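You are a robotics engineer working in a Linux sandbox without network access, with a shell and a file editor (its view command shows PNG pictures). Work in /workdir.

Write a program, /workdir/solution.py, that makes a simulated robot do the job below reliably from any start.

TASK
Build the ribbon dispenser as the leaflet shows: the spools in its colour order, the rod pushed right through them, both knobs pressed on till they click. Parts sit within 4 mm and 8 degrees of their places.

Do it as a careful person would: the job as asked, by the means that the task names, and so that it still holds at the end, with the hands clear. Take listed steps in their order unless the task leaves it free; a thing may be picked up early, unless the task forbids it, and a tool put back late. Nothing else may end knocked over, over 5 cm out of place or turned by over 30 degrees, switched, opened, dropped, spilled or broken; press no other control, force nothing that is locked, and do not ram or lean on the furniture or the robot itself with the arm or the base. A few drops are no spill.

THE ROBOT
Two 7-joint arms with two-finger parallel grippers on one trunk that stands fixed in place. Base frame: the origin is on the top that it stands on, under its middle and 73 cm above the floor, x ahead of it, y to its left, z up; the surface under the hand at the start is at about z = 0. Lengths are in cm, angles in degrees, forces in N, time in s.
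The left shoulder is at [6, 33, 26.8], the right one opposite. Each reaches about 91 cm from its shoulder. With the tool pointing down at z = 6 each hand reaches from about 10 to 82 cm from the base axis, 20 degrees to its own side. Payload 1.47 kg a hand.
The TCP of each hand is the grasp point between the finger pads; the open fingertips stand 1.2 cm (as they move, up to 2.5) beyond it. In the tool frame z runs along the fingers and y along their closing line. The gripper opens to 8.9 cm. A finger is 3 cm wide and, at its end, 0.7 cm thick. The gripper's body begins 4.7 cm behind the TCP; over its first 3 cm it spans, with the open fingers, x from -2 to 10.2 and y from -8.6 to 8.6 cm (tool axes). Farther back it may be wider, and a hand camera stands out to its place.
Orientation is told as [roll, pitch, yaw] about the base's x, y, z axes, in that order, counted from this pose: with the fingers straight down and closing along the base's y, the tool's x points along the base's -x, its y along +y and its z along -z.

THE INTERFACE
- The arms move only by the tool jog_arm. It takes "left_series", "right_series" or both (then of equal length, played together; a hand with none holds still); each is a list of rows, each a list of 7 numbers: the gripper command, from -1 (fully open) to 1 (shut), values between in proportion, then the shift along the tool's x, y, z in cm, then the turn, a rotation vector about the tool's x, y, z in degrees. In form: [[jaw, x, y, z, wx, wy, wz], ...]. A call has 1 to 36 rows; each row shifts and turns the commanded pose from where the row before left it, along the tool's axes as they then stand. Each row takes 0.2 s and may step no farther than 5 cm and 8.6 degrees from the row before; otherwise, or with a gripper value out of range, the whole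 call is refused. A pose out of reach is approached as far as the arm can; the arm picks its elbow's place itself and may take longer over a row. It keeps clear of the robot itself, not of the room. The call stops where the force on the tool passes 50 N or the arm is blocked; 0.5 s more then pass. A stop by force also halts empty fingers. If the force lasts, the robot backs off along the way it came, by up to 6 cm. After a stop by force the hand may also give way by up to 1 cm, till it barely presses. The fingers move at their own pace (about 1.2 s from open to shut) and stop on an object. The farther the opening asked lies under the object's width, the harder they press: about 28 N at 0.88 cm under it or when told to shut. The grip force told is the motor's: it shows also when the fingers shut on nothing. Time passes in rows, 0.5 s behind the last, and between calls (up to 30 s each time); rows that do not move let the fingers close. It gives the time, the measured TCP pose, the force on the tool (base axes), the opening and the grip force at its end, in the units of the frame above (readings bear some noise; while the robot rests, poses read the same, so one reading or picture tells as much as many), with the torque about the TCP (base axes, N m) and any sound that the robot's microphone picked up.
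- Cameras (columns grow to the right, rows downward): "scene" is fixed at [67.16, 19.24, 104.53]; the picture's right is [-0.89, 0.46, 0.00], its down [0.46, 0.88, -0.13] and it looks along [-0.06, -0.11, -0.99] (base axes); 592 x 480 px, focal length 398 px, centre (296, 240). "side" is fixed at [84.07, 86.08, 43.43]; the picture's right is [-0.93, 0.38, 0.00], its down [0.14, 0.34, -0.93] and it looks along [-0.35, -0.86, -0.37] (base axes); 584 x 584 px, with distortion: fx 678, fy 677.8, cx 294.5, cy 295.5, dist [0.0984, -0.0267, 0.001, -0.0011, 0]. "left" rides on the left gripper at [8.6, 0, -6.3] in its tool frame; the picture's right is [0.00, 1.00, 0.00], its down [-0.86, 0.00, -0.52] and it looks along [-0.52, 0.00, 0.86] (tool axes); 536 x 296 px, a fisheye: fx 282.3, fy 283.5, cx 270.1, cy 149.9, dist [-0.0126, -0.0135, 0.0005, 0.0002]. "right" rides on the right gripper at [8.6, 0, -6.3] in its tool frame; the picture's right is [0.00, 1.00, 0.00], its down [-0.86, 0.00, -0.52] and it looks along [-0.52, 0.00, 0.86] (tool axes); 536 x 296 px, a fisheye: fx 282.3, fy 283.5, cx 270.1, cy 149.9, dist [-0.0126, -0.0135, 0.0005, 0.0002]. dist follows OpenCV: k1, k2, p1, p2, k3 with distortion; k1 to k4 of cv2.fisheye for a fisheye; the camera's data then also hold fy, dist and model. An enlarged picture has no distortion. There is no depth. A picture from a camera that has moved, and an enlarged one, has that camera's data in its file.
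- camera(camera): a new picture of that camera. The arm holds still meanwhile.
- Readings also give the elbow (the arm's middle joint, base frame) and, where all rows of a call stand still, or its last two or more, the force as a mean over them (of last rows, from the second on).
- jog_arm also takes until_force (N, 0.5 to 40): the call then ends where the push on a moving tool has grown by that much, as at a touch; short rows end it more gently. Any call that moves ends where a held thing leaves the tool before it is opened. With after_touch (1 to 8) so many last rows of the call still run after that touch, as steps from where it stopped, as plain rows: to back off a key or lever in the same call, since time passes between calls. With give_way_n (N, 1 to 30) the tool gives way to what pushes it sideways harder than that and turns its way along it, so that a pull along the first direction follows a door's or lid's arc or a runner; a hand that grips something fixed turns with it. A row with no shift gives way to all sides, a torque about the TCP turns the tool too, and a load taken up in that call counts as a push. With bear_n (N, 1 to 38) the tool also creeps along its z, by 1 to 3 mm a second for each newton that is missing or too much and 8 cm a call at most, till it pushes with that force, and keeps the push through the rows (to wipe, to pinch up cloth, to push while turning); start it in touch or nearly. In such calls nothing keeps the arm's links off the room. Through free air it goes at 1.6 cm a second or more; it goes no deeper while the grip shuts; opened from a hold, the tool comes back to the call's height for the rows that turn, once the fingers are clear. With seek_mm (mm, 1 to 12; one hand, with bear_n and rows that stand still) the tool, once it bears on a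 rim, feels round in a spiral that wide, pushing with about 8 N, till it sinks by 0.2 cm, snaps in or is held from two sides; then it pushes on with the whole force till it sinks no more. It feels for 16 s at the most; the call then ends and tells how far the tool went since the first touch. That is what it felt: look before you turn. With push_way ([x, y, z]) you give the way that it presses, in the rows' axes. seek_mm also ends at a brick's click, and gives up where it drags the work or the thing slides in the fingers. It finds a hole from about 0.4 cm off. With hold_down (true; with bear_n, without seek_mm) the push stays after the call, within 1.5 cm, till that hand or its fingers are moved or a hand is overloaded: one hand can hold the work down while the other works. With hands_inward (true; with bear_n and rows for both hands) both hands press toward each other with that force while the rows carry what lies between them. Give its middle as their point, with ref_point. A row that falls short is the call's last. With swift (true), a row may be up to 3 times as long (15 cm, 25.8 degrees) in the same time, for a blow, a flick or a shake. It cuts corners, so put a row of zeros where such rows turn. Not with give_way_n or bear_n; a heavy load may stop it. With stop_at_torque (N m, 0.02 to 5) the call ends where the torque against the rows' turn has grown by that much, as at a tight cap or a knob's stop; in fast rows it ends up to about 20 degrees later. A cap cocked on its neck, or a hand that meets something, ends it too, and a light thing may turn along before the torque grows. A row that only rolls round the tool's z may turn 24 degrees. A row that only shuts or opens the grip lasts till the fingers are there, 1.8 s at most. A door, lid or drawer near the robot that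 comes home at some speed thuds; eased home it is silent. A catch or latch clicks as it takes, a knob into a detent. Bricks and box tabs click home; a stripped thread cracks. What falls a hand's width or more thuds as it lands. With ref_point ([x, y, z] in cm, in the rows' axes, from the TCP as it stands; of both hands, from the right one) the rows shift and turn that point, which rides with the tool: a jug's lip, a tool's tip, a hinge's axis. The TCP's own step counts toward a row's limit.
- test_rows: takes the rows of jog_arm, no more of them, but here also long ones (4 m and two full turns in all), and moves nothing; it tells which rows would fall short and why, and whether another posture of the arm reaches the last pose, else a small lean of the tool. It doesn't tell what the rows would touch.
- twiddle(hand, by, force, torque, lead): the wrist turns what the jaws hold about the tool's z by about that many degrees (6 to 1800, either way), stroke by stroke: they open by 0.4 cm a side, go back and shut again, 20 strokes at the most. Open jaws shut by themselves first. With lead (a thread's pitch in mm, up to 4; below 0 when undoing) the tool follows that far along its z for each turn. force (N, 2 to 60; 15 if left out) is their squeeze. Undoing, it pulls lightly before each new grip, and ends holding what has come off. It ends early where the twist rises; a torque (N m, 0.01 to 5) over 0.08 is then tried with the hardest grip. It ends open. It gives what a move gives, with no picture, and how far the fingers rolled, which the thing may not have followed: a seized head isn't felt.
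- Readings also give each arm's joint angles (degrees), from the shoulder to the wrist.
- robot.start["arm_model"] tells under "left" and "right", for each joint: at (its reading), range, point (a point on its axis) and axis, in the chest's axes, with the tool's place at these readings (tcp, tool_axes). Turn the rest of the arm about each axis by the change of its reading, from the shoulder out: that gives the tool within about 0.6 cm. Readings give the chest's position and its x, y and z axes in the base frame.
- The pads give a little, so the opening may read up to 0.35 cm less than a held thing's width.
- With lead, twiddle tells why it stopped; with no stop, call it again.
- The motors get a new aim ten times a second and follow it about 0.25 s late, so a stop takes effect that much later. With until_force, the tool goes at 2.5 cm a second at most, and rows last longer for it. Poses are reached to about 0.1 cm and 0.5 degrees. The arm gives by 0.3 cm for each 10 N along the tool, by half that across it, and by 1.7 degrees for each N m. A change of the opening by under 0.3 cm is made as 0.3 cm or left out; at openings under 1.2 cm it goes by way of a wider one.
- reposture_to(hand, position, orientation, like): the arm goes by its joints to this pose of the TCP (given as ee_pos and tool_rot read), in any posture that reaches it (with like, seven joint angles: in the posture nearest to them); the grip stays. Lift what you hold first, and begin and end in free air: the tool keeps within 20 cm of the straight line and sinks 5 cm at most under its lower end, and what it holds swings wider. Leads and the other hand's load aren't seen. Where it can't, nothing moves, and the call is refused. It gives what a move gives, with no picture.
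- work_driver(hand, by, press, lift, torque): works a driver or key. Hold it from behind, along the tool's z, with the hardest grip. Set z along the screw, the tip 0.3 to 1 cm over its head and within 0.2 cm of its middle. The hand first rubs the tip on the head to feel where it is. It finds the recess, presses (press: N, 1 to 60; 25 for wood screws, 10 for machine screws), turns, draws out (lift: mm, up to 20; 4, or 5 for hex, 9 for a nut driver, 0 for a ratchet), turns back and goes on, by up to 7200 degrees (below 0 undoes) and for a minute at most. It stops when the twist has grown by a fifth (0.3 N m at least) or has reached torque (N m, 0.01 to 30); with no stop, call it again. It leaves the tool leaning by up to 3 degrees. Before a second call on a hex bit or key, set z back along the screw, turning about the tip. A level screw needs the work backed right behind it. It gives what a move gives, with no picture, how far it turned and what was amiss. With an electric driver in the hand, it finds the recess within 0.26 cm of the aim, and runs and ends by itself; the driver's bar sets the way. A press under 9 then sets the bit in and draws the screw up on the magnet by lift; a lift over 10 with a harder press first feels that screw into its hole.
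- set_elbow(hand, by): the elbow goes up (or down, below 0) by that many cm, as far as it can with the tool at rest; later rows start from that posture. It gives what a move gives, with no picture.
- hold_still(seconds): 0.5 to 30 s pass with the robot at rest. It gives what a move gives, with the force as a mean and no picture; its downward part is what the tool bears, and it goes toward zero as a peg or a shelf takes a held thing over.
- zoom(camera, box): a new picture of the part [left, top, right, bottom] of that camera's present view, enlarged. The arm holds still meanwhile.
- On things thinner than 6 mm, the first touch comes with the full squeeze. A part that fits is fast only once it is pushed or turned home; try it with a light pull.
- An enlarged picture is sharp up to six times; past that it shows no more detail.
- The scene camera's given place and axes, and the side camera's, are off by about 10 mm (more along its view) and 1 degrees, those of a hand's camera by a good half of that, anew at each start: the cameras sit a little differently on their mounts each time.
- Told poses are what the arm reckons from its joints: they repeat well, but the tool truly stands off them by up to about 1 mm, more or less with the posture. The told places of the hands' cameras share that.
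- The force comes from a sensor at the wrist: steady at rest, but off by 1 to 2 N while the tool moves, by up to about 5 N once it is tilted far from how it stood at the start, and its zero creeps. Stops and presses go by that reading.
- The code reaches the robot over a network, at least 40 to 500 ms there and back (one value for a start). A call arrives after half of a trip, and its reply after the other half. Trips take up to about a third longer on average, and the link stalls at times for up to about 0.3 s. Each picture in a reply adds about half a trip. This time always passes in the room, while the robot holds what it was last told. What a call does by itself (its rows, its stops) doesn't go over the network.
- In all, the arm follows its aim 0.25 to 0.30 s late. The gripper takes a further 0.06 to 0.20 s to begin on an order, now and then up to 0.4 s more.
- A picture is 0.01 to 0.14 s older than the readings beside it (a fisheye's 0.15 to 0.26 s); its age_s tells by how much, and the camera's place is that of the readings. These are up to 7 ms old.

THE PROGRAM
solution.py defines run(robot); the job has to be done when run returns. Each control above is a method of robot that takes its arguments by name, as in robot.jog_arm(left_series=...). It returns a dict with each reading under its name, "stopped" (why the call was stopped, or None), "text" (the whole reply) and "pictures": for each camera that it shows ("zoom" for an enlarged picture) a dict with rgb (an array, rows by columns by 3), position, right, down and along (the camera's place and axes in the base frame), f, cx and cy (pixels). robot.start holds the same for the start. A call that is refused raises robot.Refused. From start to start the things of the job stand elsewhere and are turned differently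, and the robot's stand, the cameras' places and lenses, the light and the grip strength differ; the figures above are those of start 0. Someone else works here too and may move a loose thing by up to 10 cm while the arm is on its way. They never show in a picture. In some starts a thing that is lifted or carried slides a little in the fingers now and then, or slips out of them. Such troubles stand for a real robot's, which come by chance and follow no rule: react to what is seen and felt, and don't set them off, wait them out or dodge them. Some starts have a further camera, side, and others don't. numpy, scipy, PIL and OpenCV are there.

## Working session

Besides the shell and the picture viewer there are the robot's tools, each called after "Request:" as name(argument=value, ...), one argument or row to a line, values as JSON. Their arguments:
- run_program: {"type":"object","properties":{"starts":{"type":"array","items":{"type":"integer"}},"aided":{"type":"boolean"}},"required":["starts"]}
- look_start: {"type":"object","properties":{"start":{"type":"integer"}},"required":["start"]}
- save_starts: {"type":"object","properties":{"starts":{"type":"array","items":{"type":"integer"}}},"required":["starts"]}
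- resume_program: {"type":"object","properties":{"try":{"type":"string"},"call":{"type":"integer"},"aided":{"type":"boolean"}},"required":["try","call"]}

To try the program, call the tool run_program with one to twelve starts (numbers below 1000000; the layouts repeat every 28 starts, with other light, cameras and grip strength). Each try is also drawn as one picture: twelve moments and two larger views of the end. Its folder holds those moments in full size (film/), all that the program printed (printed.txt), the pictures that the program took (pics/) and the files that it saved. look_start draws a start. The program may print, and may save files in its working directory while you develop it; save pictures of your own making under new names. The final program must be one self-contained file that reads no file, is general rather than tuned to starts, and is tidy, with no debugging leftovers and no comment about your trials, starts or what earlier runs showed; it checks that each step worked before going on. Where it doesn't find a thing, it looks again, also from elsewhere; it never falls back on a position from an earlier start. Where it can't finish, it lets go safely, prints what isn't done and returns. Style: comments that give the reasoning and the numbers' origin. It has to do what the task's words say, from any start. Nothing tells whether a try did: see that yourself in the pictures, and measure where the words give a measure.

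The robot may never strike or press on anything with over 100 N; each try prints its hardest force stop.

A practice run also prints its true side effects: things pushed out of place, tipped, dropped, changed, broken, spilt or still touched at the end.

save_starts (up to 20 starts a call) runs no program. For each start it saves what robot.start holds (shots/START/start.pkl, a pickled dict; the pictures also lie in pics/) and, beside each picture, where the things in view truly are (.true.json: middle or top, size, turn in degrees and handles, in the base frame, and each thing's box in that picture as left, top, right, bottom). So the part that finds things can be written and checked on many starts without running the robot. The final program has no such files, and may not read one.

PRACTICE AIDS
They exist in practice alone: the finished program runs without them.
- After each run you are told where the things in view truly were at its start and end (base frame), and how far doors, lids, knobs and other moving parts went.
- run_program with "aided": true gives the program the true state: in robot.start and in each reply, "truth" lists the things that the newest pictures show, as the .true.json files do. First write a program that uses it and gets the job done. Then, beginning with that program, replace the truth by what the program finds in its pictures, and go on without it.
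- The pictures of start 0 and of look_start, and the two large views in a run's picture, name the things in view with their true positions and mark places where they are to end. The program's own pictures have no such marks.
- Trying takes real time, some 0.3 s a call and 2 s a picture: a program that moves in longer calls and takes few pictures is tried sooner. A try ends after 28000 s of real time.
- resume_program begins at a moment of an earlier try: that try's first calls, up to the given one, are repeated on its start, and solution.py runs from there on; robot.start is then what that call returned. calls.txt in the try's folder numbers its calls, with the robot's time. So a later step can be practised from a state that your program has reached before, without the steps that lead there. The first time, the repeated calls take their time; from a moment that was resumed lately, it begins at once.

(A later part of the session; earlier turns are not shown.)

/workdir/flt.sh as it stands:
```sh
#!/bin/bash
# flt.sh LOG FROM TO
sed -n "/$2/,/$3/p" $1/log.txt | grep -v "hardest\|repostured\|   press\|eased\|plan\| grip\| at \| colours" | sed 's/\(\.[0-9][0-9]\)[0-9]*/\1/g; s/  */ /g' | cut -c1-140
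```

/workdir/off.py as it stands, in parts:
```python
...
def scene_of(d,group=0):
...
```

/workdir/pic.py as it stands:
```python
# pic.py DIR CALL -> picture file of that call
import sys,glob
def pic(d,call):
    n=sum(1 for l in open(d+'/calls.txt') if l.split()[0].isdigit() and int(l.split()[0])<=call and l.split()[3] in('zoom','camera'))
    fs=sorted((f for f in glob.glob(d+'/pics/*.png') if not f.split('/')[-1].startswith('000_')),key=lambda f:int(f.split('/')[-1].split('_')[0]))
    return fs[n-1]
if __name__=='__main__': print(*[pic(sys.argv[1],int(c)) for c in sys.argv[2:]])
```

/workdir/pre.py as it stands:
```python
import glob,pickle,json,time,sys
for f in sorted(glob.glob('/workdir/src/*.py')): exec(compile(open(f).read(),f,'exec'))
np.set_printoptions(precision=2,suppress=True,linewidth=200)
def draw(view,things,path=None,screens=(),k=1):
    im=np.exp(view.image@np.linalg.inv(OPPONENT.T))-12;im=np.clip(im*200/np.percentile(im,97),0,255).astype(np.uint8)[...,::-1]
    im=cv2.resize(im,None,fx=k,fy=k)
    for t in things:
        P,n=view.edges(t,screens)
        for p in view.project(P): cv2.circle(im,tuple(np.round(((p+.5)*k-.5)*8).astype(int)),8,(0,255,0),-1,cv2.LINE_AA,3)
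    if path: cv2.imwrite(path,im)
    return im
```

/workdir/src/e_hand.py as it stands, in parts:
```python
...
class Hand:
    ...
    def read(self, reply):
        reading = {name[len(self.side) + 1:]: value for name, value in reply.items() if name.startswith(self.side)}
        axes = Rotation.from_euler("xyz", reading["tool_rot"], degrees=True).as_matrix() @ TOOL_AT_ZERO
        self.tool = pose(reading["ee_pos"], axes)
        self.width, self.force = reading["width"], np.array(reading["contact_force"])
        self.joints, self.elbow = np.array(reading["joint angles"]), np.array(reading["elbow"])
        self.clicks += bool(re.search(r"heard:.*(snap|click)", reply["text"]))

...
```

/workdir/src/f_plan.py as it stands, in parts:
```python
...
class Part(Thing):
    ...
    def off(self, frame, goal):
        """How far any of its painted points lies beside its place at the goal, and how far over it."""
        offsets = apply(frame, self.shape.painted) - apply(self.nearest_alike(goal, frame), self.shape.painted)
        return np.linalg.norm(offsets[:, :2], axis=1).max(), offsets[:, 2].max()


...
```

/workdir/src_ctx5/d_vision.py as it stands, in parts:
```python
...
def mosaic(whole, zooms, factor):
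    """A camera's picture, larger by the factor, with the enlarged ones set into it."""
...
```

Request:
run_program(
  starts=[1095,1074,1008,1019,1020,1021,1022,1024,1026,1027],
)

```text
start 1095: the program ran to its end; ended at 864 s after 583 calls; force stops 0; side effects: none; picture: runs/023_start1095/film.png
truly, at the start (base frame, cm): dispenser end plate middle [75.0, -41.0, 4.7], turned 135.0 degrees; dispenser end plate middle [70.7, -36.7, 4.7], turned 135.0 degrees; red ribbon spool middle [79.2, -26.5, 4.0], turned 135.0 degrees; orange ribbon spool middle [44.0, 8.7, 4.0], turned 135.0 degrees; yellow ribbon spool middle [85.2, -32.5, 4.0], turned 135.0 degrees; green ribbon spool middle [50.0, 2.7, 4.0], turned 135.0 degrees; teal ribbon spool middle [76.3, -23.5, 4.0], turned 135.0 degrees; blue ribbon spool middle [38.1, 14.6, 4.0], turned 135.0 degrees; purple ribbon spool middle [88.2, -35.4, 4.0], turned 135.0 degrees; pink ribbon spool middle [41.0, 11.7, 4.0], turned 135.0 degrees; white ribbon spool middle [82.2, -29.5, 4.0], turned 135.0 degrees; black ribbon spool middle [47.0, 5.7, 4.0], turned 135.0 degrees; dispenser rod middle [60.8, -12.8, 3.1], turned 135.0 degrees; ribbon guide bar middle [65.1, -8.5, 1.6], turned 135.0 degrees; push-on knob middle [41.0, -1.4, 2.0], turned 135.0 degrees; push-on knob middle [36.1, 3.5, 2.0], turned 135.0 degrees
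truly, at the end (base frame, cm): dispenser end plate middle [75.0, -41.0, 4.7], turned 135.0 degrees; dispenser end plate middle [70.7, -36.7, 4.7], turned 135.0 degrees; red ribbon spool middle [59.3, -29.3, 4.8], turned 135.0 degrees; orange ribbon spool middle [57.6, -27.6, 4.8], turned 135.0 degrees; yellow ribbon spool middle [56.1, -25.9, 4.8], turned -45.0 degrees; green ribbon spool middle [54.2, -24.4, 4.8], turned 135.0 degrees; teal ribbon spool middle [52.5, -22.7, 4.8], turned 135.0 degrees; blue ribbon spool middle [49.2, -19.3, 4.8], turned 135.0 degrees; purple ribbon spool middle [80.2, -27.2, 3.8], turned 128.0 degrees; pink ribbon spool middle [41.0, 11.6, 4.0], turned 135.0 degrees; white ribbon spool middle [82.5, -29.7, 4.1], turned 135.0 degrees; black ribbon spool middle [47.0, 5.7, 4.0], turned 135.0 degrees; dispenser rod middle [60.8, -12.8, 3.1], turned 135.0 degrees; ribbon guide bar middle [65.1, -8.5, 1.6], turned 135.0 degrees; push-on knob middle [41.0, -1.4, 2.0], turned 135.0 degrees; push-on knob middle [36.1, 3.5, 2.0], turned 135.0 degrees
yellow spool: the right arm fell short: stopped in row 2 (right hand): the held thing left the tool; the commanded pose is now the measured one
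purple spool: the purple spool isn't where it should be
purple spool: the held part isn't seen between the fingers
purple spool: no grasp for the purple spool where it lay
purple spool: no grasp for the purple spool where it lay
purple spool: no grasp for the purple spool where it lay
purple spool: no grasp for the purple spool where it lay
purple spool: no grasp for the purple spool where it lay
Stopped: the purple spool can't be put in its place
Not done: purple spool, pink spool, white spool, black spool, first end plate, second end plate, rod, guide bar, first knob, second knob.

start 1074: the program ran to its end; ended at 998 s after 567 calls; force stops 0; side effects: none; picture: runs/023_start1074/film.png
truly, at the start (base frame, cm): dispenser end plate middle [75.0, -41.0, 4.7], turned 135.0 degrees; dispenser end plate middle [70.7, -36.7, 4.7], turned 135.0 degrees; red ribbon spool middle [79.2, -26.5, 4.0], turned 135.0 degrees; orange ribbon spool middle [44.0, 8.7, 4.0], turned 135.0 degrees; yellow ribbon spool middle [85.2, -32.5, 4.0], turned 135.0 degrees; green ribbon spool middle [50.0, 2.7, 4.0], turned 135.0 degrees; teal ribbon spool middle [76.3, -23.5, 4.0], turned 135.0 degrees; blue ribbon spool middle [38.1, 14.6, 4.0], turned 135.0 degrees; purple ribbon spool middle [88.2, -35.4, 4.0], turned 135.0 degrees; pink ribbon spool middle [41.0, 11.7, 4.0], turned 135.0 degrees; white ribbon spool middle [82.2, -29.5, 4.0], turned 135.0 degrees; black ribbon spool middle [47.0, 5.7, 4.0], turned 135.0 degrees; dispenser rod middle [60.8, -12.8, 3.1], turned 135.0 degrees; ribbon guide bar middle [65.1, -8.5, 1.6], turned 135.0 degrees; push-on knob middle [41.0, -1.4, 2.0], turned 135.0 degrees; push-on knob middle [36.1, 3.5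, 2.0], turned 135.0 degrees
truly, at the end (base frame, cm): dispenser end plate middle [60.7, -30.9, 4.9], turned 135.0 degrees; dispenser end plate middle [42.5, -12.8, 4.9], turned 135.0 degrees; red ribbon spool middle [59.3, -29.2, 4.8], turned 135.0 degrees; orange ribbon spool middle [57.5, -27.6, 4.8], turned 135.0 degrees; yellow ribbon spool middle [55.7, -26.0, 4.8], turned 135.0 degrees; green ribbon spool middle [54.2, -24.3, 4.8], turned 135.0 degrees; teal ribbon spool middle [52.5, -22.6, 4.8], turned 135.0 degrees; blue ribbon spool middle [50.7, -21.1, 4.8], turned 135.0 degrees; purple ribbon spool middle [49.0, -19.4, 4.8], turned 135.0 degrees; pink ribbon spool middle [47.2, -17.8, 4.8], turned 135.0 degrees; white ribbon spool middle [45.7, -16.1, 4.8], turned 135.0 degrees; black ribbon spool middle [44.2, -14.2, 4.8], turned 135.0 degrees; dispenser rod middle [51.3, -21.7, 4.6], turned 135.0 degrees; ribbon guide bar middle [55.2, -18.1, 4.1], turned 135.0 degrees; push-on knob middle [47.8, -10.7, 5.5], turned 119.0 degrees; push-on knob middle [62.7, -25.5, 5.5], turned 90.0 degrees
The dispenser is built.

start 1008: the program ran to its end; ended at 1017 s after 578 calls; force stops 0; side effects: none; picture: runs/023_start1008/film.png
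truly, at the start (base frame, cm): dispenser end plate middle [44.0, -22.0, 4.7], turned 90.0 degrees; dispenser end plate middle [44.0, -16.0, 4.7], turned 90.0 degrees; red ribbon spool middle [57.2, -14.8, 4.0], turned 90.0 degrees; orange ribbon spool middle [57.3, 35.0, 4.0], turned 90.0 degrees; yellow ribbon spool middle [57.2, -23.2, 4.0], turned 90.0 degrees; green ribbon spool middle [57.3, 26.6, 4.0], turned 90.0 degrees; teal ribbon spool middle [57.3, -10.6, 4.0], turned 90.0 degrees; blue ribbon spool middle [57.3, 43.4, 4.0], turned 90.0 degrees; purple ribbon spool middle [57.2, -27.4, 4.0], turned 90.0 degrees; pink ribbon spool middle [57.3, 39.2, 4.0], turned 90.0 degrees; white ribbon spool middle [57.2, -19.0, 4.0], turned 90.0 degrees; black ribbon spool middle [57.3, 30.8, 4.0], turned 90.0 degrees; dispenser rod middle [53.9, 7.9, 3.1], turned 90.0 degrees; ribbon guide bar middle [60.0, 8.0, 1.6], turned 90.0 degrees; push-on knob middle [48.0, 30.0, 2.0], turned 90.0 degrees; push-on knob middle [48.0, 37.0, 2.0], turned 90.0 degrees
truly, at the end (base frame, cm): dispenser end plate middle [41.0, 20.7, 4.9], turned 90.0 degrees; dispenser end plate middle [41.0, -4.9, 4.9], turned 90.0 degrees; red ribbon spool middle [40.9, -2.7, 4.8], turned 90.0 degrees; orange ribbon spool middle [41.0, -0.3, 4.8], turned 90.0 degrees; yellow ribbon spool middle [41.0, 2.0, 4.8], turned 90.0 degrees; green ribbon spool middle [40.9, 4.4, 4.8], turned 90.0 degrees; teal ribbon spool middle [41.1, 6.8, 4.8], turned 90.0 degrees; blue ribbon spool middle [40.9, 9.2, 4.8], turned 90.0 degrees; purple ribbon spool middle [41.1, 11.5, 4.8], turned 90.0 degrees; pink ribbon spool middle [41.0, 13.9, 4.8], turned 90.0 degrees; white ribbon spool middle [40.9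, 16.2, 4.8], turned 90.0 degrees; black ribbon spool middle [41.0, 18.5, 4.8], turned 90.0 degrees; dispenser rod middle [41.0, 8.3, 4.6], turned 90.0 degrees; ribbon guide bar middle [46.3, 8.0, 4.1], turned 90.0 degrees; push-on knob middle [46.2, -2.6, 5.5], turned 60.0 degrees; push-on knob middle [46.2, 18.4, 5.5], turned 61.0 degrees
The dispenser is built.

start 1019: the program ran to its end; ended at 1192 s after 700 calls; force stops 0; side effects: none; picture: runs/023_start1019/film.png
truly, at the start (base frame, cm): dispenser end plate middle [44.0, -32.0, 4.7], turned 90.0 degrees; dispenser end plate middle [44.0, -26.0, 4.7], turned 90.0 degrees; red ribbon spool middle [57.2, -24.8, 4.0], turned 90.0 degrees; orange ribbon spool middle [57.3, 25.0, 4.0], turned 90.0 degrees; yellow ribbon spool middle [57.2, -33.2, 4.0], turned 90.0 degrees; green ribbon spool middle [57.3, 16.6, 4.0], turned 90.0 degrees; teal ribbon spool middle [57.2, -20.6, 4.0], turned 90.0 degrees; blue ribbon spool middle [57.3, 33.4, 4.0], turned 90.0 degrees; purple ribbon spool middle [57.2, -37.4, 4.0], turned 90.0 degrees; pink ribbon spool middle [57.3, 29.2, 4.0], turned 90.0 degrees; white ribbon spool middle [57.2, -29.0, 4.0], turned 90.0 degrees; black ribbon spool middle [57.3, 20.8, 4.0], turned 90.0 degrees; dispenser rod middle [53.9, -2.1, 3.1], turned 90.0 degrees; ribbon guide bar middle [60.0, -2.0, 1.6], turned 90.0 degrees; push-on knob middle [48.0, 20.0, 2.0], turned 90.0 degrees; push-on knob middle [48.0, 27.0, 2.0], turned 90.0 degrees
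truly, at the end (base frame, cm): dispenser end plate middle [41.0, -14.9, 4.9], turned 90.0 degrees; dispenser end plate middle [41.1, 10.7, 4.9], turned 90.0 degrees; red ribbon spool middle [40.9, -12.7, 4.8], turned 90.0 degrees; orange ribbon spool middle [40.9, -10.3, 4.8], turned 90.0 degrees; yellow ribbon spool middle [40.9, -8.0, 4.8], turned 90.0 degrees; green ribbon spool middle [40.9, -5.5, 4.8], turned 90.0 degrees; teal ribbon spool middle [41.0, -3.2, 4.8], turned 90.0 degrees; blue ribbon spool middle [40.9, -0.8, 4.8], turned 90.0 degrees; purple ribbon spool middle [40.9, 1.5, 4.8], turned 90.0 degrees; pink ribbon spool middle [41.1, 3.9, 4.8], turned 90.0 degrees; white ribbon spool middle [40.9, 6.1, 4.8], turned 90.0 degrees; black ribbon spool middle [41.1, 8.6, 4.8], turned 90.0 degrees; dispenser rod middle [41.1, -1.7, 4.6], turned 90.0 degrees; ribbon guide bar middle [46.2, -2.1, 4.1], turned 90.0 degrees; push-on knob middle [46.2, -12.6, 5.5], turned 61.0 degrees; push-on knob middle [46.3, 8.4, 5.5], turned 62.0 degrees
yellow spool: the right arm fell short: stopped in row 16 (right hand): the held thing left the tool; the commanded pose is now the measured one
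guide bar: the fingers met something on the way to the guide bar
The dispenser is built.

start 1020: the program ran to its end; ended at 898 s after 485 calls; force stops 0; side effects: none; picture: runs/023_start1020/film.png
truly, at the start (base frame, cm): dispenser end plate middle [44.0, -32.0, 4.7], turned 90.0 degrees; dispenser end plate middle [44.0, -26.0, 4.7], turned 90.0 degrees; red ribbon spool middle [57.2, -24.8, 4.0], turned 90.0 degrees; orange ribbon spool middle [57.3, 25.0, 4.0], turned 90.0 degrees; yellow ribbon spool middle [57.2, -33.2, 4.0], turned 90.0 degrees; green ribbon spool middle [57.3, 16.6, 4.0], turned 90.0 degrees; teal ribbon spool middle [57.2, -20.6, 4.0], turned 90.0 degrees; blue ribbon spool middle [57.3, 33.4, 4.0], turned 90.0 degrees; purple ribbon spool middle [57.2, -37.4, 4.0], turned 90.0 degrees; pink ribbon spool middle [57.3, 29.2, 4.0], turned 90.0 degrees; white ribbon spool middle [57.2, -29.0, 4.0], turned 90.0 degrees; black ribbon spool middle [57.3, 20.8, 4.0], turned 90.0 degrees; dispenser rod middle [53.9, -2.1, 3.1], turned 90.0 degrees; ribbon guide bar middle [60.0, -2.0, 1.6], turned 90.0 degrees; push-on knob middle [48.0, 20.0, 2.0], turned 90.0 degrees; push-on knob middle [48.0, 27.0, 2.0], turned 90.0 degrees
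truly, at the end (base frame, cm): dispenser end plate middle [44.0, -32.0, 4.7], turned 90.0 degrees; dispenser end plate middle [44.0, -26.0, 4.7], turned 90.0 degrees; red ribbon spool middle [41.1, -12.6, 4.8], turned 90.0 degrees; orange ribbon spool middle [41.1, -10.3, 4.8], turned 90.0 degrees; yellow ribbon spool middle [41.0, -8.0, 4.8], turned 90.0 degrees; green ribbon spool middle [41.1, -5.6, 4.8], turned 90.0 degrees; teal ribbon spool middle [41.1, -3.2, 4.8], turned 90.0 degrees; blue ribbon spool middle [41.2, -0.8, 4.8], turned 90.0 degrees; purple ribbon spool middle [50.6, -65.6, 2.5], turned -175.0 degrees; pink ribbon spool middle [57.3, 29.2, 4.0], turned 90.0 degrees; white ribbon spool middle [57.2, -29.0, 4.0], turned 90.0 degrees; black ribbon spool middle [57.3, 20.8, 4.0], turned 90.0 degrees; dispenser rod middle [53.9, -2.1, 3.1], turned 90.0 degrees; ribbon guide bar middle [60.0, -2.0, 1.6], turned 90.0 degrees; push-on knob middle [48.0, 20.0, 2.0], turned 90.0 degrees; push-on knob middle [48.0, 27.0, 2.0], turned 90.0 degrees
green spool: the left arm fell short: stopped in row 4 (left hand): the held thing left the tool; the commanded pose is now the measured one
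purple spool: the right arm fell short: stopped in row 10 (right hand): the held thing left the tool; the commanded pose is now the measured one
Stopped: the purple spool is nowhere to be seen
Not done: purple spool, pink spool, white spool, black spool, first end plate, second end plate, rod, guide bar, first knob, second knob.

start 1021: the program ran to its end; ended at 987 s after 603 calls; force stops 0; side effects: none; picture: runs/023_start1021/film.png
truly, at the start (base frame, cm): dispenser end plate middle [44.0, -32.0, 4.7], turned 90.0 degrees; dispenser end plate middle [44.0, -26.0, 4.7], turned 90.0 degrees; red ribbon spool middle [57.3, -24.8, 4.0], turned 90.0 degrees; orange ribbon spool middle [57.3, 25.0, 4.0], turned 90.0 degrees; yellow ribbon spool middle [57.3, -33.2, 4.0], turned 90.0 degrees; green ribbon spool middle [57.3, 16.6, 4.0], turned 90.0 degrees; teal ribbon spool middle [57.3, -20.6, 4.0], turned 90.0 degrees; blue ribbon spool middle [57.3, 33.4, 4.0], turned 90.0 degrees; purple ribbon spool middle [57.3, -37.4, 4.0], turned 90.0 degrees; pink ribbon spool middle [57.3, 29.2, 4.0], turned 90.0 degrees; white ribbon spool middle [57.3, -29.0, 4.0], turned 90.0 degrees; black ribbon spool middle [57.3, 20.8, 4.0], turned 90.0 degrees; dispenser rod middle [53.9, -2.0, 3.1], turned 90.0 degrees; ribbon guide bar middle [60.0, -2.0, 1.6], turned 90.0 degrees; push-on knob middle [48.0, 20.0, 2.0], turned 90.0 degrees; push-on knob middle [48.0, 27.0, 2.0], turned 90.0 degrees
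truly, at the end (base frame, cm): dispenser end plate middle [41.1, -14.9, 4.9], turned 90.0 degrees; dispenser end plate middle [41.1, 10.7, 4.9], turned 90.0 degrees; red ribbon spool middle [41.1, -12.7, 4.8], turned 90.0 degrees; orange ribbon spool middle [41.0, -10.4, 4.8], turned 90.0 degrees; yellow ribbon spool middle [41.1, -8.0, 4.8], turned 91.0 degrees; green ribbon spool middle [41.0, -5.6, 4.8], turned 91.0 degrees; teal ribbon spool middle [41.0, -3.3, 4.8], turned 90.0 degrees; blue ribbon spool middle [41.0, -0.9, 4.8], turned 90.0 degrees; purple ribbon spool middle [40.9, 1.4, 4.8], turned 90.0 degrees; pink ribbon spool middle [40.9, 3.9, 4.8], turned 90.0 degrees; white ribbon spool middle [41.1, 6.1, 4.8], turned 90.0 degrees; black ribbon spool middle [40.8, 8.5, 4.8], turned 90.0 degrees; dispenser rod middle [41.1, -1.7, 4.6], turned 90.0 degrees; ribbon guide bar middle [46.2, -2.1, 4.1], turned 90.0 degrees; push-on knob middle [46.3, 8.4, 5.5], turned 75.0 degrees; push-on knob middle [46.2, -12.6, 5.5], turned 45.0 degrees
The dispenser is built.

start 1022: the program ran to its end; ended at 414 s after 250 calls; force stops 0; side effects: none; picture: runs/023_start1022/film.png
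truly, at the start (base frame, cm): dispenser end plate middle [44.0, -32.0, 4.7], turned 90.0 degrees; dispenser end plate middle [44.0, -26.0, 4.7], turned 90.0 degrees; red ribbon spool middle [57.2, -24.8, 4.0], turned 90.0 degrees; orange ribbon spool middle [57.3, 25.0, 4.0], turned 90.0 degrees; yellow ribbon spool middle [57.2, -33.2, 4.0], turned 90.0 degrees; green ribbon spool middle [57.3, 16.6, 4.0], turned 90.0 degrees; teal ribbon spool middle [57.2, -20.6, 4.0], turned 90.0 degrees; blue ribbon spool middle [57.3, 33.4, 4.0], turned 90.0 degrees; purple ribbon spool middle [57.2, -37.4, 4.0], turned 90.0 degrees; pink ribbon spool middle [57.3, 29.2, 4.0], turned 90.0 degrees; white ribbon spool middle [57.2, -29.0, 4.0], turned 90.0 degrees; black ribbon spool middle [57.3, 20.8, 4.0], turned 90.0 degrees; dispenser rod middle [53.9, -2.1, 3.1], turned 90.0 degrees; ribbon guide bar middle [60.0, -2.0, 1.6], turned 90.0 degrees; push-on knob middle [48.0, 20.0, 2.0], turned 90.0 degrees; push-on knob middle [48.0, 27.0, 2.0], turned 90.0 degrees
truly, at the end (base frame, cm): dispenser end plate middle [44.0, -32.0, 4.7], turned 90.0 degrees; dispenser end plate middle [44.0, -26.0, 4.7], turned 90.0 degrees; red ribbon spool middle [57.2, -24.8, 4.0], turned 90.0 degrees; orange ribbon spool middle [57.3, 25.0, 4.0], turned 90.0 degrees; yellow ribbon spool middle [57.2, -33.2, 4.0], turned 90.0 degrees; green ribbon spool middle [57.3, 16.6, 4.0], turned 90.0 degrees; teal ribbon spool middle [57.2, -20.6, 4.0], turned 90.0 degrees; blue ribbon spool middle [57.3, 33.4, 4.0], turned 90.0 degrees; purple ribbon spool middle [57.2, -37.4, 4.0], turned 90.0 degrees; pink ribbon spool middle [57.3, 29.2, 4.0], turned 90.0 degrees; white ribbon spool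 middle [57.2, -29.0, 4.0], turned 90.0 degrees; black ribbon spool middle [57.3, 20.8, 4.0], turned 90.0 degrees; dispenser rod middle [53.9, -2.1, 3.1], turned 90.0 degrees; ribbon guide bar middle [60.0, -2.0, 1.6], turned 90.0 degrees; push-on knob middle [48.0, 20.0, 2.0], turned 90.0 degrees; push-on knob middle [48.0, 27.0, 2.0], turned 90.0 degrees
red spool: the red spool isn't where it should be
red spool: the red spool isn't where it should be
red spool: the red spool isn't where it should be
red spool: the red spool isn't where it should be
red spool: the red spool isn't where it should be
red spool: the red spool isn't where it should be
red spool: the red spool isn't where it should be
Stopped: the red spool can't be put in its place
Not done: red spool, orange spool, yellow spool, green spool, teal spool, blue spool, purple spool, pink spool, white spool, black spool, first end plate, second end plate, rod, guide bar, first knob, second knob.

start 1024: the program ran to its end; ended at 991 s after 585 calls; force stops 0; side effects: none; picture: runs/023_start1024/film.png
truly, at the start (base frame, cm): dispenser end plate middle [44.0, -32.0, 4.7], turned 90.0 degrees; dispenser end plate middle [44.0, -26.0, 4.7], turned 90.0 degrees; red ribbon spool middle [57.2, -24.8, 4.0], turned 90.0 degrees; orange ribbon spool middle [57.3, 25.0, 4.0], turned 90.0 degrees; yellow ribbon spool middle [57.2, -33.2, 4.0], turned 90.0 degrees; green ribbon spool middle [57.3, 16.6, 4.0], turned 90.0 degrees; teal ribbon spool middle [57.2, -20.6, 4.0], turned 90.0 degrees; blue ribbon spool middle [57.3, 33.4, 4.0], turned 90.0 degrees; purple ribbon spool middle [57.2, -37.4, 4.0], turned 90.0 degrees; pink ribbon spool middle [57.3, 29.2, 4.0], turned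 90.0 degrees; white ribbon spool middle [57.2, -29.0, 4.0], turned 90.0 degrees; black ribbon spool middle [57.3, 20.8, 4.0], turned 90.0 degrees; dispenser rod middle [53.9, -2.1, 3.1], turned 90.0 degrees; ribbon guide bar middle [60.0, -2.0, 1.6], turned 90.0 degrees; push-on knob middle [48.0, 20.0, 2.0], turned 90.0 degrees; push-on knob middle [48.0, 27.0, 2.0], turned 90.0 degrees
truly, at the end (base frame, cm): dispenser end plate middle [41.0, -14.9, 4.9], turned 90.0 degrees; dispenser end plate middle [41.1, 10.7, 4.9], turned 90.0 degrees; red ribbon spool middle [40.9, -12.7, 4.8], turned 90.0 degrees; orange ribbon spool middle [40.9, -10.4, 4.8], turned 90.0 degrees; yellow ribbon spool middle [41.0, -8.0, 4.8], turned 90.0 degrees; green ribbon spool middle [41.0, -5.6, 4.8], turned 90.0 degrees; teal ribbon spool middle [40.9, -3.3, 4.8], turned 90.0 degrees; blue ribbon spool middle [41.1, -0.8, 4.8], turned 90.0 degrees; purple ribbon spool middle [41.0, 1.5, 4.8], turned 90.0 degrees; pink ribbon spool middle [41.1, 3.8, 4.8], turned 90.0 degrees; white ribbon spool middle [41.0, 6.1, 4.8], turned 90.0 degrees; black ribbon spool middle [41.2, 8.5, 4.8], turned 90.0 degrees; dispenser rod middle [41.0, -1.7, 4.6], turned 90.0 degrees; ribbon guide bar middle [46.3, -2.1, 4.1], turned 90.0 degrees; push-on knob middle [46.2, -12.6, 5.5], turned 60.0 degrees; push-on knob middle [46.3, 8.4, 5.5], turned 63.0 degrees
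The dispenser is built.

start 1026: the program ran to its end; ended at 1143 s after 562 calls; force stops 0; side effects: none; picture: runs/023_start1026/film.png
truly, at the start (base frame, cm): dispenser end plate middle [44.0, -32.0, 4.7], turned 90.0 degrees; dispenser end plate middle [44.0, -26.0, 4.7], turned 90.0 degrees; red ribbon spool middle [57.2, -24.8, 4.0], turned 90.0 degrees; orange ribbon spool middle [57.3, 25.0, 4.0], turned 90.0 degrees; yellow ribbon spool middle [57.2, -33.2, 4.0], turned 90.0 degrees; green ribbon spool middle [57.3, 16.6, 4.0], turned 90.0 degrees; teal ribbon spool middle [57.2, -20.6, 4.0], turned 90.0 degrees; blue ribbon spool middle [57.3, 33.4, 4.0], turned 90.0 degrees; purple ribbon spool middle [57.2, -37.4, 4.0], turned 90.0 degrees; pink ribbon spool middle [57.3, 29.2, 4.0], turned 90.0 degrees; white ribbon spool middle [57.2, -29.0, 4.0], turned 90.0 degrees; black ribbon spool middle [57.3, 20.8, 4.0], turned 90.0 degrees; dispenser rod middle [53.9, -2.1, 3.1], turned 90.0 degrees; ribbon guide bar middle [60.0, -2.0, 1.6], turned 90.0 degrees; push-on knob middle [48.0, 20.0, 2.0], turned 90.0 degrees; push-on knob middle [48.0, 27.0, 2.0], turned 90.0 degrees
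truly, at the end (base frame, cm): dispenser end plate middle [41.1, -14.9, 4.9], turned 90.0 degrees; dispenser end plate middle [41.0, 10.7, 4.9], turned 90.0 degrees; red ribbon spool middle [41.1, -12.7, 4.8], turned 90.0 degrees; orange ribbon spool middle [40.9, -10.3, 4.8], turned 90.0 degrees; yellow ribbon spool middle [40.9, -8.0, 4.8], turned 90.0 degrees; green ribbon spool middle [41.0, -5.6, 4.8], turned 90.0 degrees; teal ribbon spool middle [41.0, -3.3, 4.8], turned 90.0 degrees; blue ribbon spool middle [40.9, -0.9, 4.8], turned 90.0 degrees; purple ribbon spool middle [40.9, 1.5, 4.8], turned 90.0 degrees; pink ribbon spool middle [41.0, 3.8, 4.8], turned 90.0 degrees; white ribbon spool middle [41.2, 6.2, 4.8], turned 90.0 degrees; black ribbon spool middle [40.9, 8.5, 4.8], turned 90.0 degrees; dispenser rod middle [41.1, -1.7, 4.6], turned 90.0 degrees; ribbon guide bar middle [46.2, -2.1, 4.1], turned 90.0 degrees; push-on knob middle [46.3, -12.5, 5.5], turned 61.0 degrees; push-on knob middle [46.2, 8.5, 5.5], turned 60.0 degrees
The dispenser is built.

start 1027: the program ran to its end; ended at 1101 s after 658 calls; force stops 0; side effects: none; picture: runs/023_start1027/film.png
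truly, at the start (base frame, cm): dispenser end plate middle [44.0, -32.0, 4.7], turned 90.0 degrees; dispenser end plate middle [44.0, -26.0, 4.7], turned 90.0 degrees; red ribbon spool middle [57.3, -24.8, 4.0], turned 90.0 degrees; orange ribbon spool middle [57.3, 25.0, 4.0], turned 90.0 degrees; yellow ribbon spool middle [57.3, -33.2, 4.0], turned 90.0 degrees; green ribbon spool middle [57.3, 16.6, 4.0], turned 90.0 degrees; teal ribbon spool middle [57.3, -20.6, 4.0], turned 90.0 degrees; blue ribbon spool middle [57.3, 33.4, 4.0], turned 90.0 degrees; purple ribbon spool middle [57.3, -37.4, 4.0], turned 90.0 degrees; pink ribbon spool middle [57.3, 29.2, 4.0], turned 90.0 degrees; white ribbon spool middle [57.3, -29.0, 4.0], turned 90.0 degrees; black ribbon spool middle [57.3, 20.8, 4.0], turned 90.0 degrees; dispenser rod middle [53.9, -2.0, 3.1], turned 90.0 degrees; ribbon guide bar middle [60.0, -2.0, 1.6], turned 90.0 degrees; push-on knob middle [48.0, 20.0, 2.0], turned 90.0 degrees; push-on knob middle [48.0, 27.0, 2.0], turned 90.0 degrees
truly, at the end (base frame, cm): dispenser end plate middle [41.0, 10.7, 4.9], turned 90.0 degrees; dispenser end plate middle [41.0, -14.9, 4.9], turned 90.0 degrees; red ribbon spool middle [41.0, -12.7, 4.8], turned 90.0 degrees; orange ribbon spool middle [41.1, -10.3, 4.8], turned 90.0 degrees; yellow ribbon spool middle [41.1, -8.0, 4.8], turned 90.0 degrees; green ribbon spool middle [41.0, -5.6, 4.8], turned 90.0 degrees; teal ribbon spool middle [41.0, -3.2, 4.8], turned 90.0 degrees; blue ribbon spool middle [41.1, -0.9, 4.8], turned 90.0 degrees; purple ribbon spool middle [40.9, 1.5, 4.8], turned 90.0 degrees; pink ribbon spool middle [41.1, 3.8, 4.8], turned 90.0 degrees; white ribbon spool middle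 [41.0, 6.2, 4.8], turned 90.0 degrees; black ribbon spool middle [41.1, 8.6, 4.8], turned 90.0 degrees; dispenser rod middle [41.0, -1.7, 4.6], turned 90.0 degrees; ribbon guide bar middle [46.3, -2.0, 4.1], turned 90.0 degrees; push-on knob middle [46.3, 8.4, 5.5], turned 75.0 degrees; push-on knob middle [46.2, -12.6, 5.5], turned 45.0 degrees
The dispenser is built.
```

```bash
cd /workdir; ./flt.sh runs/023_start1022 "calib left" "== red spool 2" | grep -v "search\| view"; echo; ./flt.sh runs/023_start1095 "== yellow spool 1" "== purple spool 3" | grep -v "hover\| load"
```

```text
calib left [0.01, -0.09, -0.03, 0.55, 0.02, -0.25, 41.14, -1.95, 0.06] 3.27 [0.76, 0.9, 0.83, 0.86, 0.91, 0.88]
align 0.91 [ 0.43 0.41 -0.15 -0.12 0.04 0.46]
leaflet 0.87 [21.55 5.42 13.3 ]
calib right [-0.89, 1.68, -1.30, 2.47, -0.87, -0.55, 40.38, -0.85, 0.23] 3.27 [0.44, 0.06, 0.39, 0.45, 0.34, 0.43]
holder [(0.74, ([57.26, 25.06, 1.07])), (0.74, ([57.26, 25.06, 1.07]))]
 slots [0.8, 0.82, 0.82, 0.81, 0.87]
holder [(0.63, ([ 57.5 , -28.91, 1.07])), (0.6, ([ 57.55, -28.84, 1.07]))]
 slots [0.58, 0.62, 0.64, 0.84, 0.83]
holder [(0.79, ([ 44.08, -28.94, 1.07])), (0.79, ([ 44.08, -28.94, 1.07]))]
 slots [0.73, 0.74]
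holder [(0.66, ([54.01, -3.09, 1.07])), (0.58, ([54.01, -2.79, 1.07]))]
 slots [0.7]
loose guide bar 0.96 [60.01 -1.93 1.57]
loose first knob 0.94 [48. 20.04 1.07]
loose second knob 0.93 [47.99 27.04 1.07]
== red spool 0 call 139 t 188.9
 off red spool 21.71 -0.8
measure red spool 0.33 [ 56.49 -25.63 3.96] [ 1.09 0.97 -0. -0.01 -0.01 -2.74]
MISHAP the red spool isn't where it should be 143
== red spool 1 call 144 t 226.4
examine red spool 0.44 [ 17.36 -23.29 1.13 -1.34 0. -0.27]
 off red spool 21.53 -0.35
measure red spool 0.18 [ 56.78 -23.09 4.39] [-1.07 0.98 0.02 -0.01 0.01 -0.49]
MISHAP the red spool isn't where it should be 161
== red spool 2 call 162 t 258.0

== yellow spool 1 call 147 t 253.3
examine yellow spool 0.37 [ 16.13 -30.36 4.51 27.05 93.77 124.19]
leaflet 0.79 [ 37.9 -44.76 13.29]
 search [0.47, 0.35, 0.34, 0.23, 0.23, 0.23, 0.19, 0.16]
examine yellow spool 0.89 [ 16.41 -29.96 0.58 -0. 73.36 164.36]
 off yellow spool 30.65 0.3
measure yellow spool 0.88 [ 84.47 -31.39 3.92] [ 0.01 -0. 0.01 -0.06 -0.03 -0.03]
 base 0.85 514 [-0. -0. 0.] 0.85 [-0. -0. 0.]
 down True 0.0 [ 0. 0.03 -0. -0.08 0.01 0.07] [-0.8 0. 0.6]
measure yellow spool 0.9 [ 56.03 -25.87 4.85] [ 0.2 -0.02 0.02 -0.04 -0. -0.14]
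 off yellow spool 0.2 0.02
== green spool 0 call 222 t 355.8
 off green spool 27.36 -0.76
measure green spool 0.87 [49.92 2.77 4.06] [ 0.1 0.03 0. 0.11 -0. -0.11]
 base 0.84 543 [-0. 0.03 0. ] 0.84 [-0. 0.03 0. ]
 down True 0.03 [-0.03 0.04 -0.03 -0.2 0.18 0.01] [-0.7 -0.2 0.5]
measure green spool 0.89 [ 54.2 -24.31 4.86] [ 0.01 -0.02 0.03 -0.05 -0. 0.01]
 off green spool 0.02 0.03
== teal spool 0 call 244 t 389.9
 off teal spool 23.84 -0.82
measure teal spool 0.88 [ 76.25 -23.52 4.02] [-0.1 -0.01 0.01 0.08 0.01 -0.82]
 base 0.85 550 [ 0. -0.01 0. ] 0.85 [ 0. -0.01 0. ]
 down True -0.03 [-0. 0.04 0.03 -0. 0.1 -0.02] [-0.4 -0.2 0.1]
measure teal spool 0.91 [ 52.48 -22.67 4.86] [-0.05 0. 0.03 -0.03 0. -0.02]
 off teal spool 0.05 0.03
== blue spool 0 call 267 t 422.7
 off blue spool 37.77 -0.84
measure blue spool 0.87 [38.07 14.57 4. ] [ 0.11 -0.04 0.02 0.02 -0.01 -0.01]
 base 0.74 89 [-0.02 -0. 0. ] 0.78 [-0.02 0.54 0. ]
 down True 0.95 [ 0.03 0.03 -0.95 0.1 -0.14 0.16] [ 0.7 -0.1 0.7]
 pressed 0.96
 base 0.75 84 [ 0.02 -0. 0. ] 0.81 [ 0.02 0.48 -0. ]
 down True 0.95 [ 0.04 0.04 -0.95 -0.2 -0.26 -0.34] [ 0.4 -0.2 0.5]
 pressed 0.95
 base 0.76 86 [-0.01 0. 0. ] 0.8 [-0.01 0.45 0. ]
 down True 0.94 [ 0.03 0.05 -0.94 0.19 -0.02 0.16] [ 0.8 -0.4 0.3]
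 pressed 0.92
 base 0.74 88 [-0.01 0. -0. ] 0.77 [-0.01 0.34 -0. ]
 down True 0.93 [ 0.06 0.01 -0.93 -0.3 0.13 0.13] [ 0.7 -0.3 0.7]
 pressed 0.93
 base 0.8 82 [0. 0. 0.] 0.8 [ 0. 0.28 -0. ]
 down True 0.93 [ 0.02 -0. -0.93 0.4 -0.33 -0.31] [ 0.6 -0.4 0.5]
 pressed 0.94
 base 0.74 87 [0. 0. 0.] 0.8 [0.01 0.51 0. ]
 down True 0.95 [-0. -0. -0.95 -0.21 -0.18 0.15] [ 0.3 -0.2 0.6]
 pressed 0.94
 base 0.77 85 [-0.01 -0. -0. ] 0.76 [-0.01 0.45 -0. ]
 down True 0.94 [ 0.08 0.02 -0.94 0. 0.07 -0.3 ] [0.4 0.1 0.3]
 pressed 0.95
 base 0.8 81 [ 0.01 -0. -0. ] 0.8 [ 0.02 0.48 -0. ]
 down True 0.93 [ 0. 0.01 -0.93 -0.01 0.1 0.22] [0.1 0.2 0.6]
 pressed 0.94
 base 0.7 91 [-0.03 0. 0. ] 0.79 [-0.03 0.31 0. ]
 down True 0.9 [ 0.03 0.01 -0.9 -0. 0.08 -0.19] [0.4 0.2 0.1]
 pressed 0.11
measure blue spool 0.91 [ 49.28 -19.26 4.83] [ 0.21 0.06 0.03 0.08 -0. 0.03]
 off blue spool 0.14 -0.0
== purple spool 0 call 425 t 585.7
 off purple spool 42.24 -0.77
measure purple spool 0.24 [ 86.79 -34.08 4.06] [-0.12 -0.39 -0. 0.03 -0. -0.36]
MISHAP the purple spool isn't where it should be 438
== purple spool 1 call 439 t 610.0
examine purple spool 0.27 [ 16.55 -35.98 -0.23 -0.03 -25.01 -178.11]
leaflet 0.79 [ 37.9 -44.76 13.29]
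 search [0.63, 0.41, 0.33, 0.15, 0.11, 0.1, 0.44, 0.09]
 #480 jog_arm the right upper arm leant on something, up to 17 N
 #481 reposture_to the right upper arm leant on something, up to 16 N
examine purple spool 0.84 [ 16.15 -35.42 0.8 0.23 0. -0.12]
 off purple spool 42.19 -0.69
measure purple spool 0.86 [ 88.06 -35.35 4.04] [-0.01 0.12 -0.04 -0.09 0.01 -0.24]
 #500 jog_arm the right upper arm leant on something, up to 14 N
 #501 jog_arm the right upper arm leant on something, up to 13 N
 #502 jog_arm the right upper arm leant on something, up to 11 N
 slid 0.11 [-0. -0.03 1.31 0.01 13.82 0. ]
 slid 0.26 [ 1.36 -0.01 1.54 0.01 3.02 -0. ]
MISHAP the held part isn't seen between the fingers 514
 slid 0.13 [-0.02 0.02 0.95 -0.01 6.71 -0. ]
== purple spool 2 call 524 t 728.8
examine purple spool 0.92 [ 16.39 -23.94 0.52 59.41 -23.29 -17.61]
 off purple spool 33.89 0.67
MISHAP no grasp for the purple spool where it lay 535
== purple spool 3 call 536 t 757.4
```

```bash
cd /workdir && grep " view\|calib" runs/023_start1022/log.txt | cut -c1-100 | tail -8; grep -h calib runs/02[13]*/log.txt | sed 's/calib//; s/, / /g' | awk '{print $1,$2,$3,$4,$5,$6,$7,"|",$12,$13,$14,$15,$16,$17}' | head -40; ./flt.sh runs/023_start1020 "== purple spool 1" "END" | head -14; ls runs/023_start1020/film | tr '\n' ' '; python3 - <<'P'
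exec(open('/workdir/off.py').read())
d='/workdir/runs/023_start1020'
for g in range(5):
    try: w,z=scene_of(d,g); m=mosaic(w,z,3)
    except IndexError: break
cv2.imwrite('/workdir/v/a.jpg',cv2.resize(m['rgb'][...,::-1],None,fx=.55,fy=.55))
P
```

```text
calib left [0.019, -0.099, -0.036, 0.559, 0.026, -0.257, 41.14, -1.954, 0.061] 3.27 [0.76, 0.9, 0.83
 view 0.7 [40.9  -2.34  1.49 -0.32  0.29 -0.3 ]
 view 0.88 [40.88 -2.67  2.   -0.09 -0.06  0.07]
 view 0.84 [40.35 -2.1   2.1   0.2  -0.57 -0.19]
 view 0.71 [40.86 -0.    1.8  -0.28  0.24 -0.  ]
 view 0.66 [41.53  2.24  1.99  0.1  -0.11  0.11]
 view 0.58 [41.71 -0.34  2.32 -0.11  0.27  0.09]
calib right [-0.89, 1.686, -1.303, 2.472, -0.876, -0.554, 40.385, -0.859, 0.237] 3.27 [0.44, 0.06, 0
left [-0.27 -0.188 0.006 -0.217 0.299 0.312 | [0.82 0.92 0.87 0.89 0.91 0.89]
right [0.536 -0.127 0.13 -0.155 -0.18 -0.217 | [0.72 0.89 0.9 0.9 0.79 0.78]
left [0.393 0.478 -1.568 -0.538 0.03 -0.408 | [0.73 0.91 0.85 0.88 0.9 0.87]
right [0.293 -0.179 0.478 0.109 -0.351 -0.004 | [0.78 0.9 0.92 0.92 0.85 0.85]
left [-0.22 0.6 -0.628 0.696 -0.346 0.35 | [0.79 0.77 0.89 0.89 0.66 0.62]
right [0.091 -0.239 -0.647 0.173 -0.082 -0.552 | [0.74 0.87 0.92 0.9 0.86 0.81]
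left [0.304 -0.567 -0.773 0.124 -0.369 -0.105 | [0.81 0.85 0.83 0.89 0.9 0.92]
right [-0.455 0.232 -0.086 -0.022 0.193 0.275 | [0.8 0.91 0.74 0.7 0.92 0.92]
left [-0.265 -0.187 0.195 -0.103 0.515 -0.089 | [0.81 0.86 0.89 0.9 0.93 0.9]
right [-0.277 -0.143 0.661 -0.334 0.186 0.47 | [0.78 0.92 0.86 0.88 0.91 0.87]
left [0.273 0.224 -1.326 0.351 -0.047 0.272 | [0.79 0.84 0.86 0.86 0.92 0.87]
right [0.196 0.79 0.622 0.099 0.762 0.092 | [0.78 0.93 0.86 0.88 0.92 0.89]
left [-0.073 0.053 0.192 -0.16 -0.213 0.072 | [0.77 0.91 0.86 0.89 0.92 0.89]
right [-0.022 -0.052 0.472 0.087 -0.841 0.012 | [0.78 0.89 0.9 0.91 0.84 0.84]
left [-0.388 -0.046 -0.593 -0.096 0.102 0.212 | [0.81 0.92 0.88 0.87 0.91 0.89]
right [-0.853 0.578 0.255 0.157 -0.066 0.484 | [0.77 0.85 0.9 0.84 0.77 0.83]
left [-0.336 -0.773 0.52 -0.776 -0.067 0.31 | [0.76 0.89 0.84 0.85 0.86 0.87]
right [0.13 -0.25 -0.36 -0.038 0.147 0.252 | [0.77 0.88 0.92 0.88 0.83 0.86]
left [-0.363 0.42 0.242 0.29 -0.139 -0.102 | [0.79 0.9 0.7 0.63 0.93 0.91]
right [0.645 -0.129 0.234 -0.241 -0.169 0.24 | [0.73 0.85 0.9 0.88 0.78 0.79]
left [0.019 -0.099 -0.036 0.559 0.026 -0.257 | [0.76 0.9 0.83 0.86 0.91 0.88]
right [-0.89 1.686 -1.303 2.472 -0.876 -0.554 | [0.44 0.06 0.39 0.45 0.34 0.43]
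left [0.103 0.039 -0.146 0.338 -0.065 -0.311 | [0.8 0.87 0.82 0.82 0.84 0.88]
right [-0.74 -0.071 -0.511 0.359 -0.299 0.039 | [0.74 0.85 0.9 0.87 0.81 0.81]
left [-0.278 0.556 0.141 0.103 0.646 0.081 | [0.81 0.92 0.86 0.9 0.93 0.92]
right [0.017 0.21 0.533 0.307 -0.093 -0.448 | [0.71 0.83 0.9 0.84 0.77 0.79]
left [-0.145 0.31 0.151 0.259 0.134 -0.245 | [0.78 0.91 0.84 0.86 0.91 0.89]
right [0.662 0.178 -1.365 -0.092 0.187 0.334 | [0.69 0.86 0.92 0.89 0.78 0.79]
left [0.034 0.177 0.652 -0.084 0.212 -0.039 | [0.8 0.85 0.88 0.89 0.78 0.91]
right [0.057 -0.011 1.071 -0.044 -0.045 0.347 | [0.79 0.92 0.88 0.87 0.92 0.84]
left [-0.283 0.241 1.814 -0.238 0.63 0.249 | [0.81 0.9 0.89 0.88 0.9 0.89]
right [-0.402 0.012 0.243 0.137 -0.066 0.113 | [0.79 0.93 0.89 0.89 0.9 0.91]
== purple spool 1 call 291 t 515.1
examine purple spool 0.2 [ 12.66 -26.43 7.28 0.12 0.12 90. ]
leaflet 0.84 [22.81 3.27 13.52]
 search [0.17, 0.0]
 search [0.13, 0.08, -0.11, 0.02]
 search [0.63, 0.41, 0.0, 0.0, 0.24, 0.0, 0.37, 0.0]
examine purple spool 0.18 [-14.84 6.44 0.12 13.51 -1.81 -14.66]
examine purple spool 0.32 [ 0.17 3.09 0.92 28.61 -0.02 0.08]
examine purple spool 0.24 [ 16.85 -35.75 -0.13 31.36 0. -0.01]
 search []
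 search [0.48, 0.0, 0.0, 0.0]
 search [0.55, 0.54, 0.55, 0.52, -0.03, -0.03, 0.0, 0.0]
examine purple spool 0.27 [21.57 4.46 -0.74 22.31 22.31 87.99]
examine purple spool 0.32 [21.56 -0.1 -0.64 21.85 21.87 88. ]
00_0s.png 01_33s.png 02_56s.png 03_95s.png 04_164s.png 05_205s.png 06_289s.png 07_358s.png 08_504s.png 09_679s.png 10_766s.png 11_898s.png 
```

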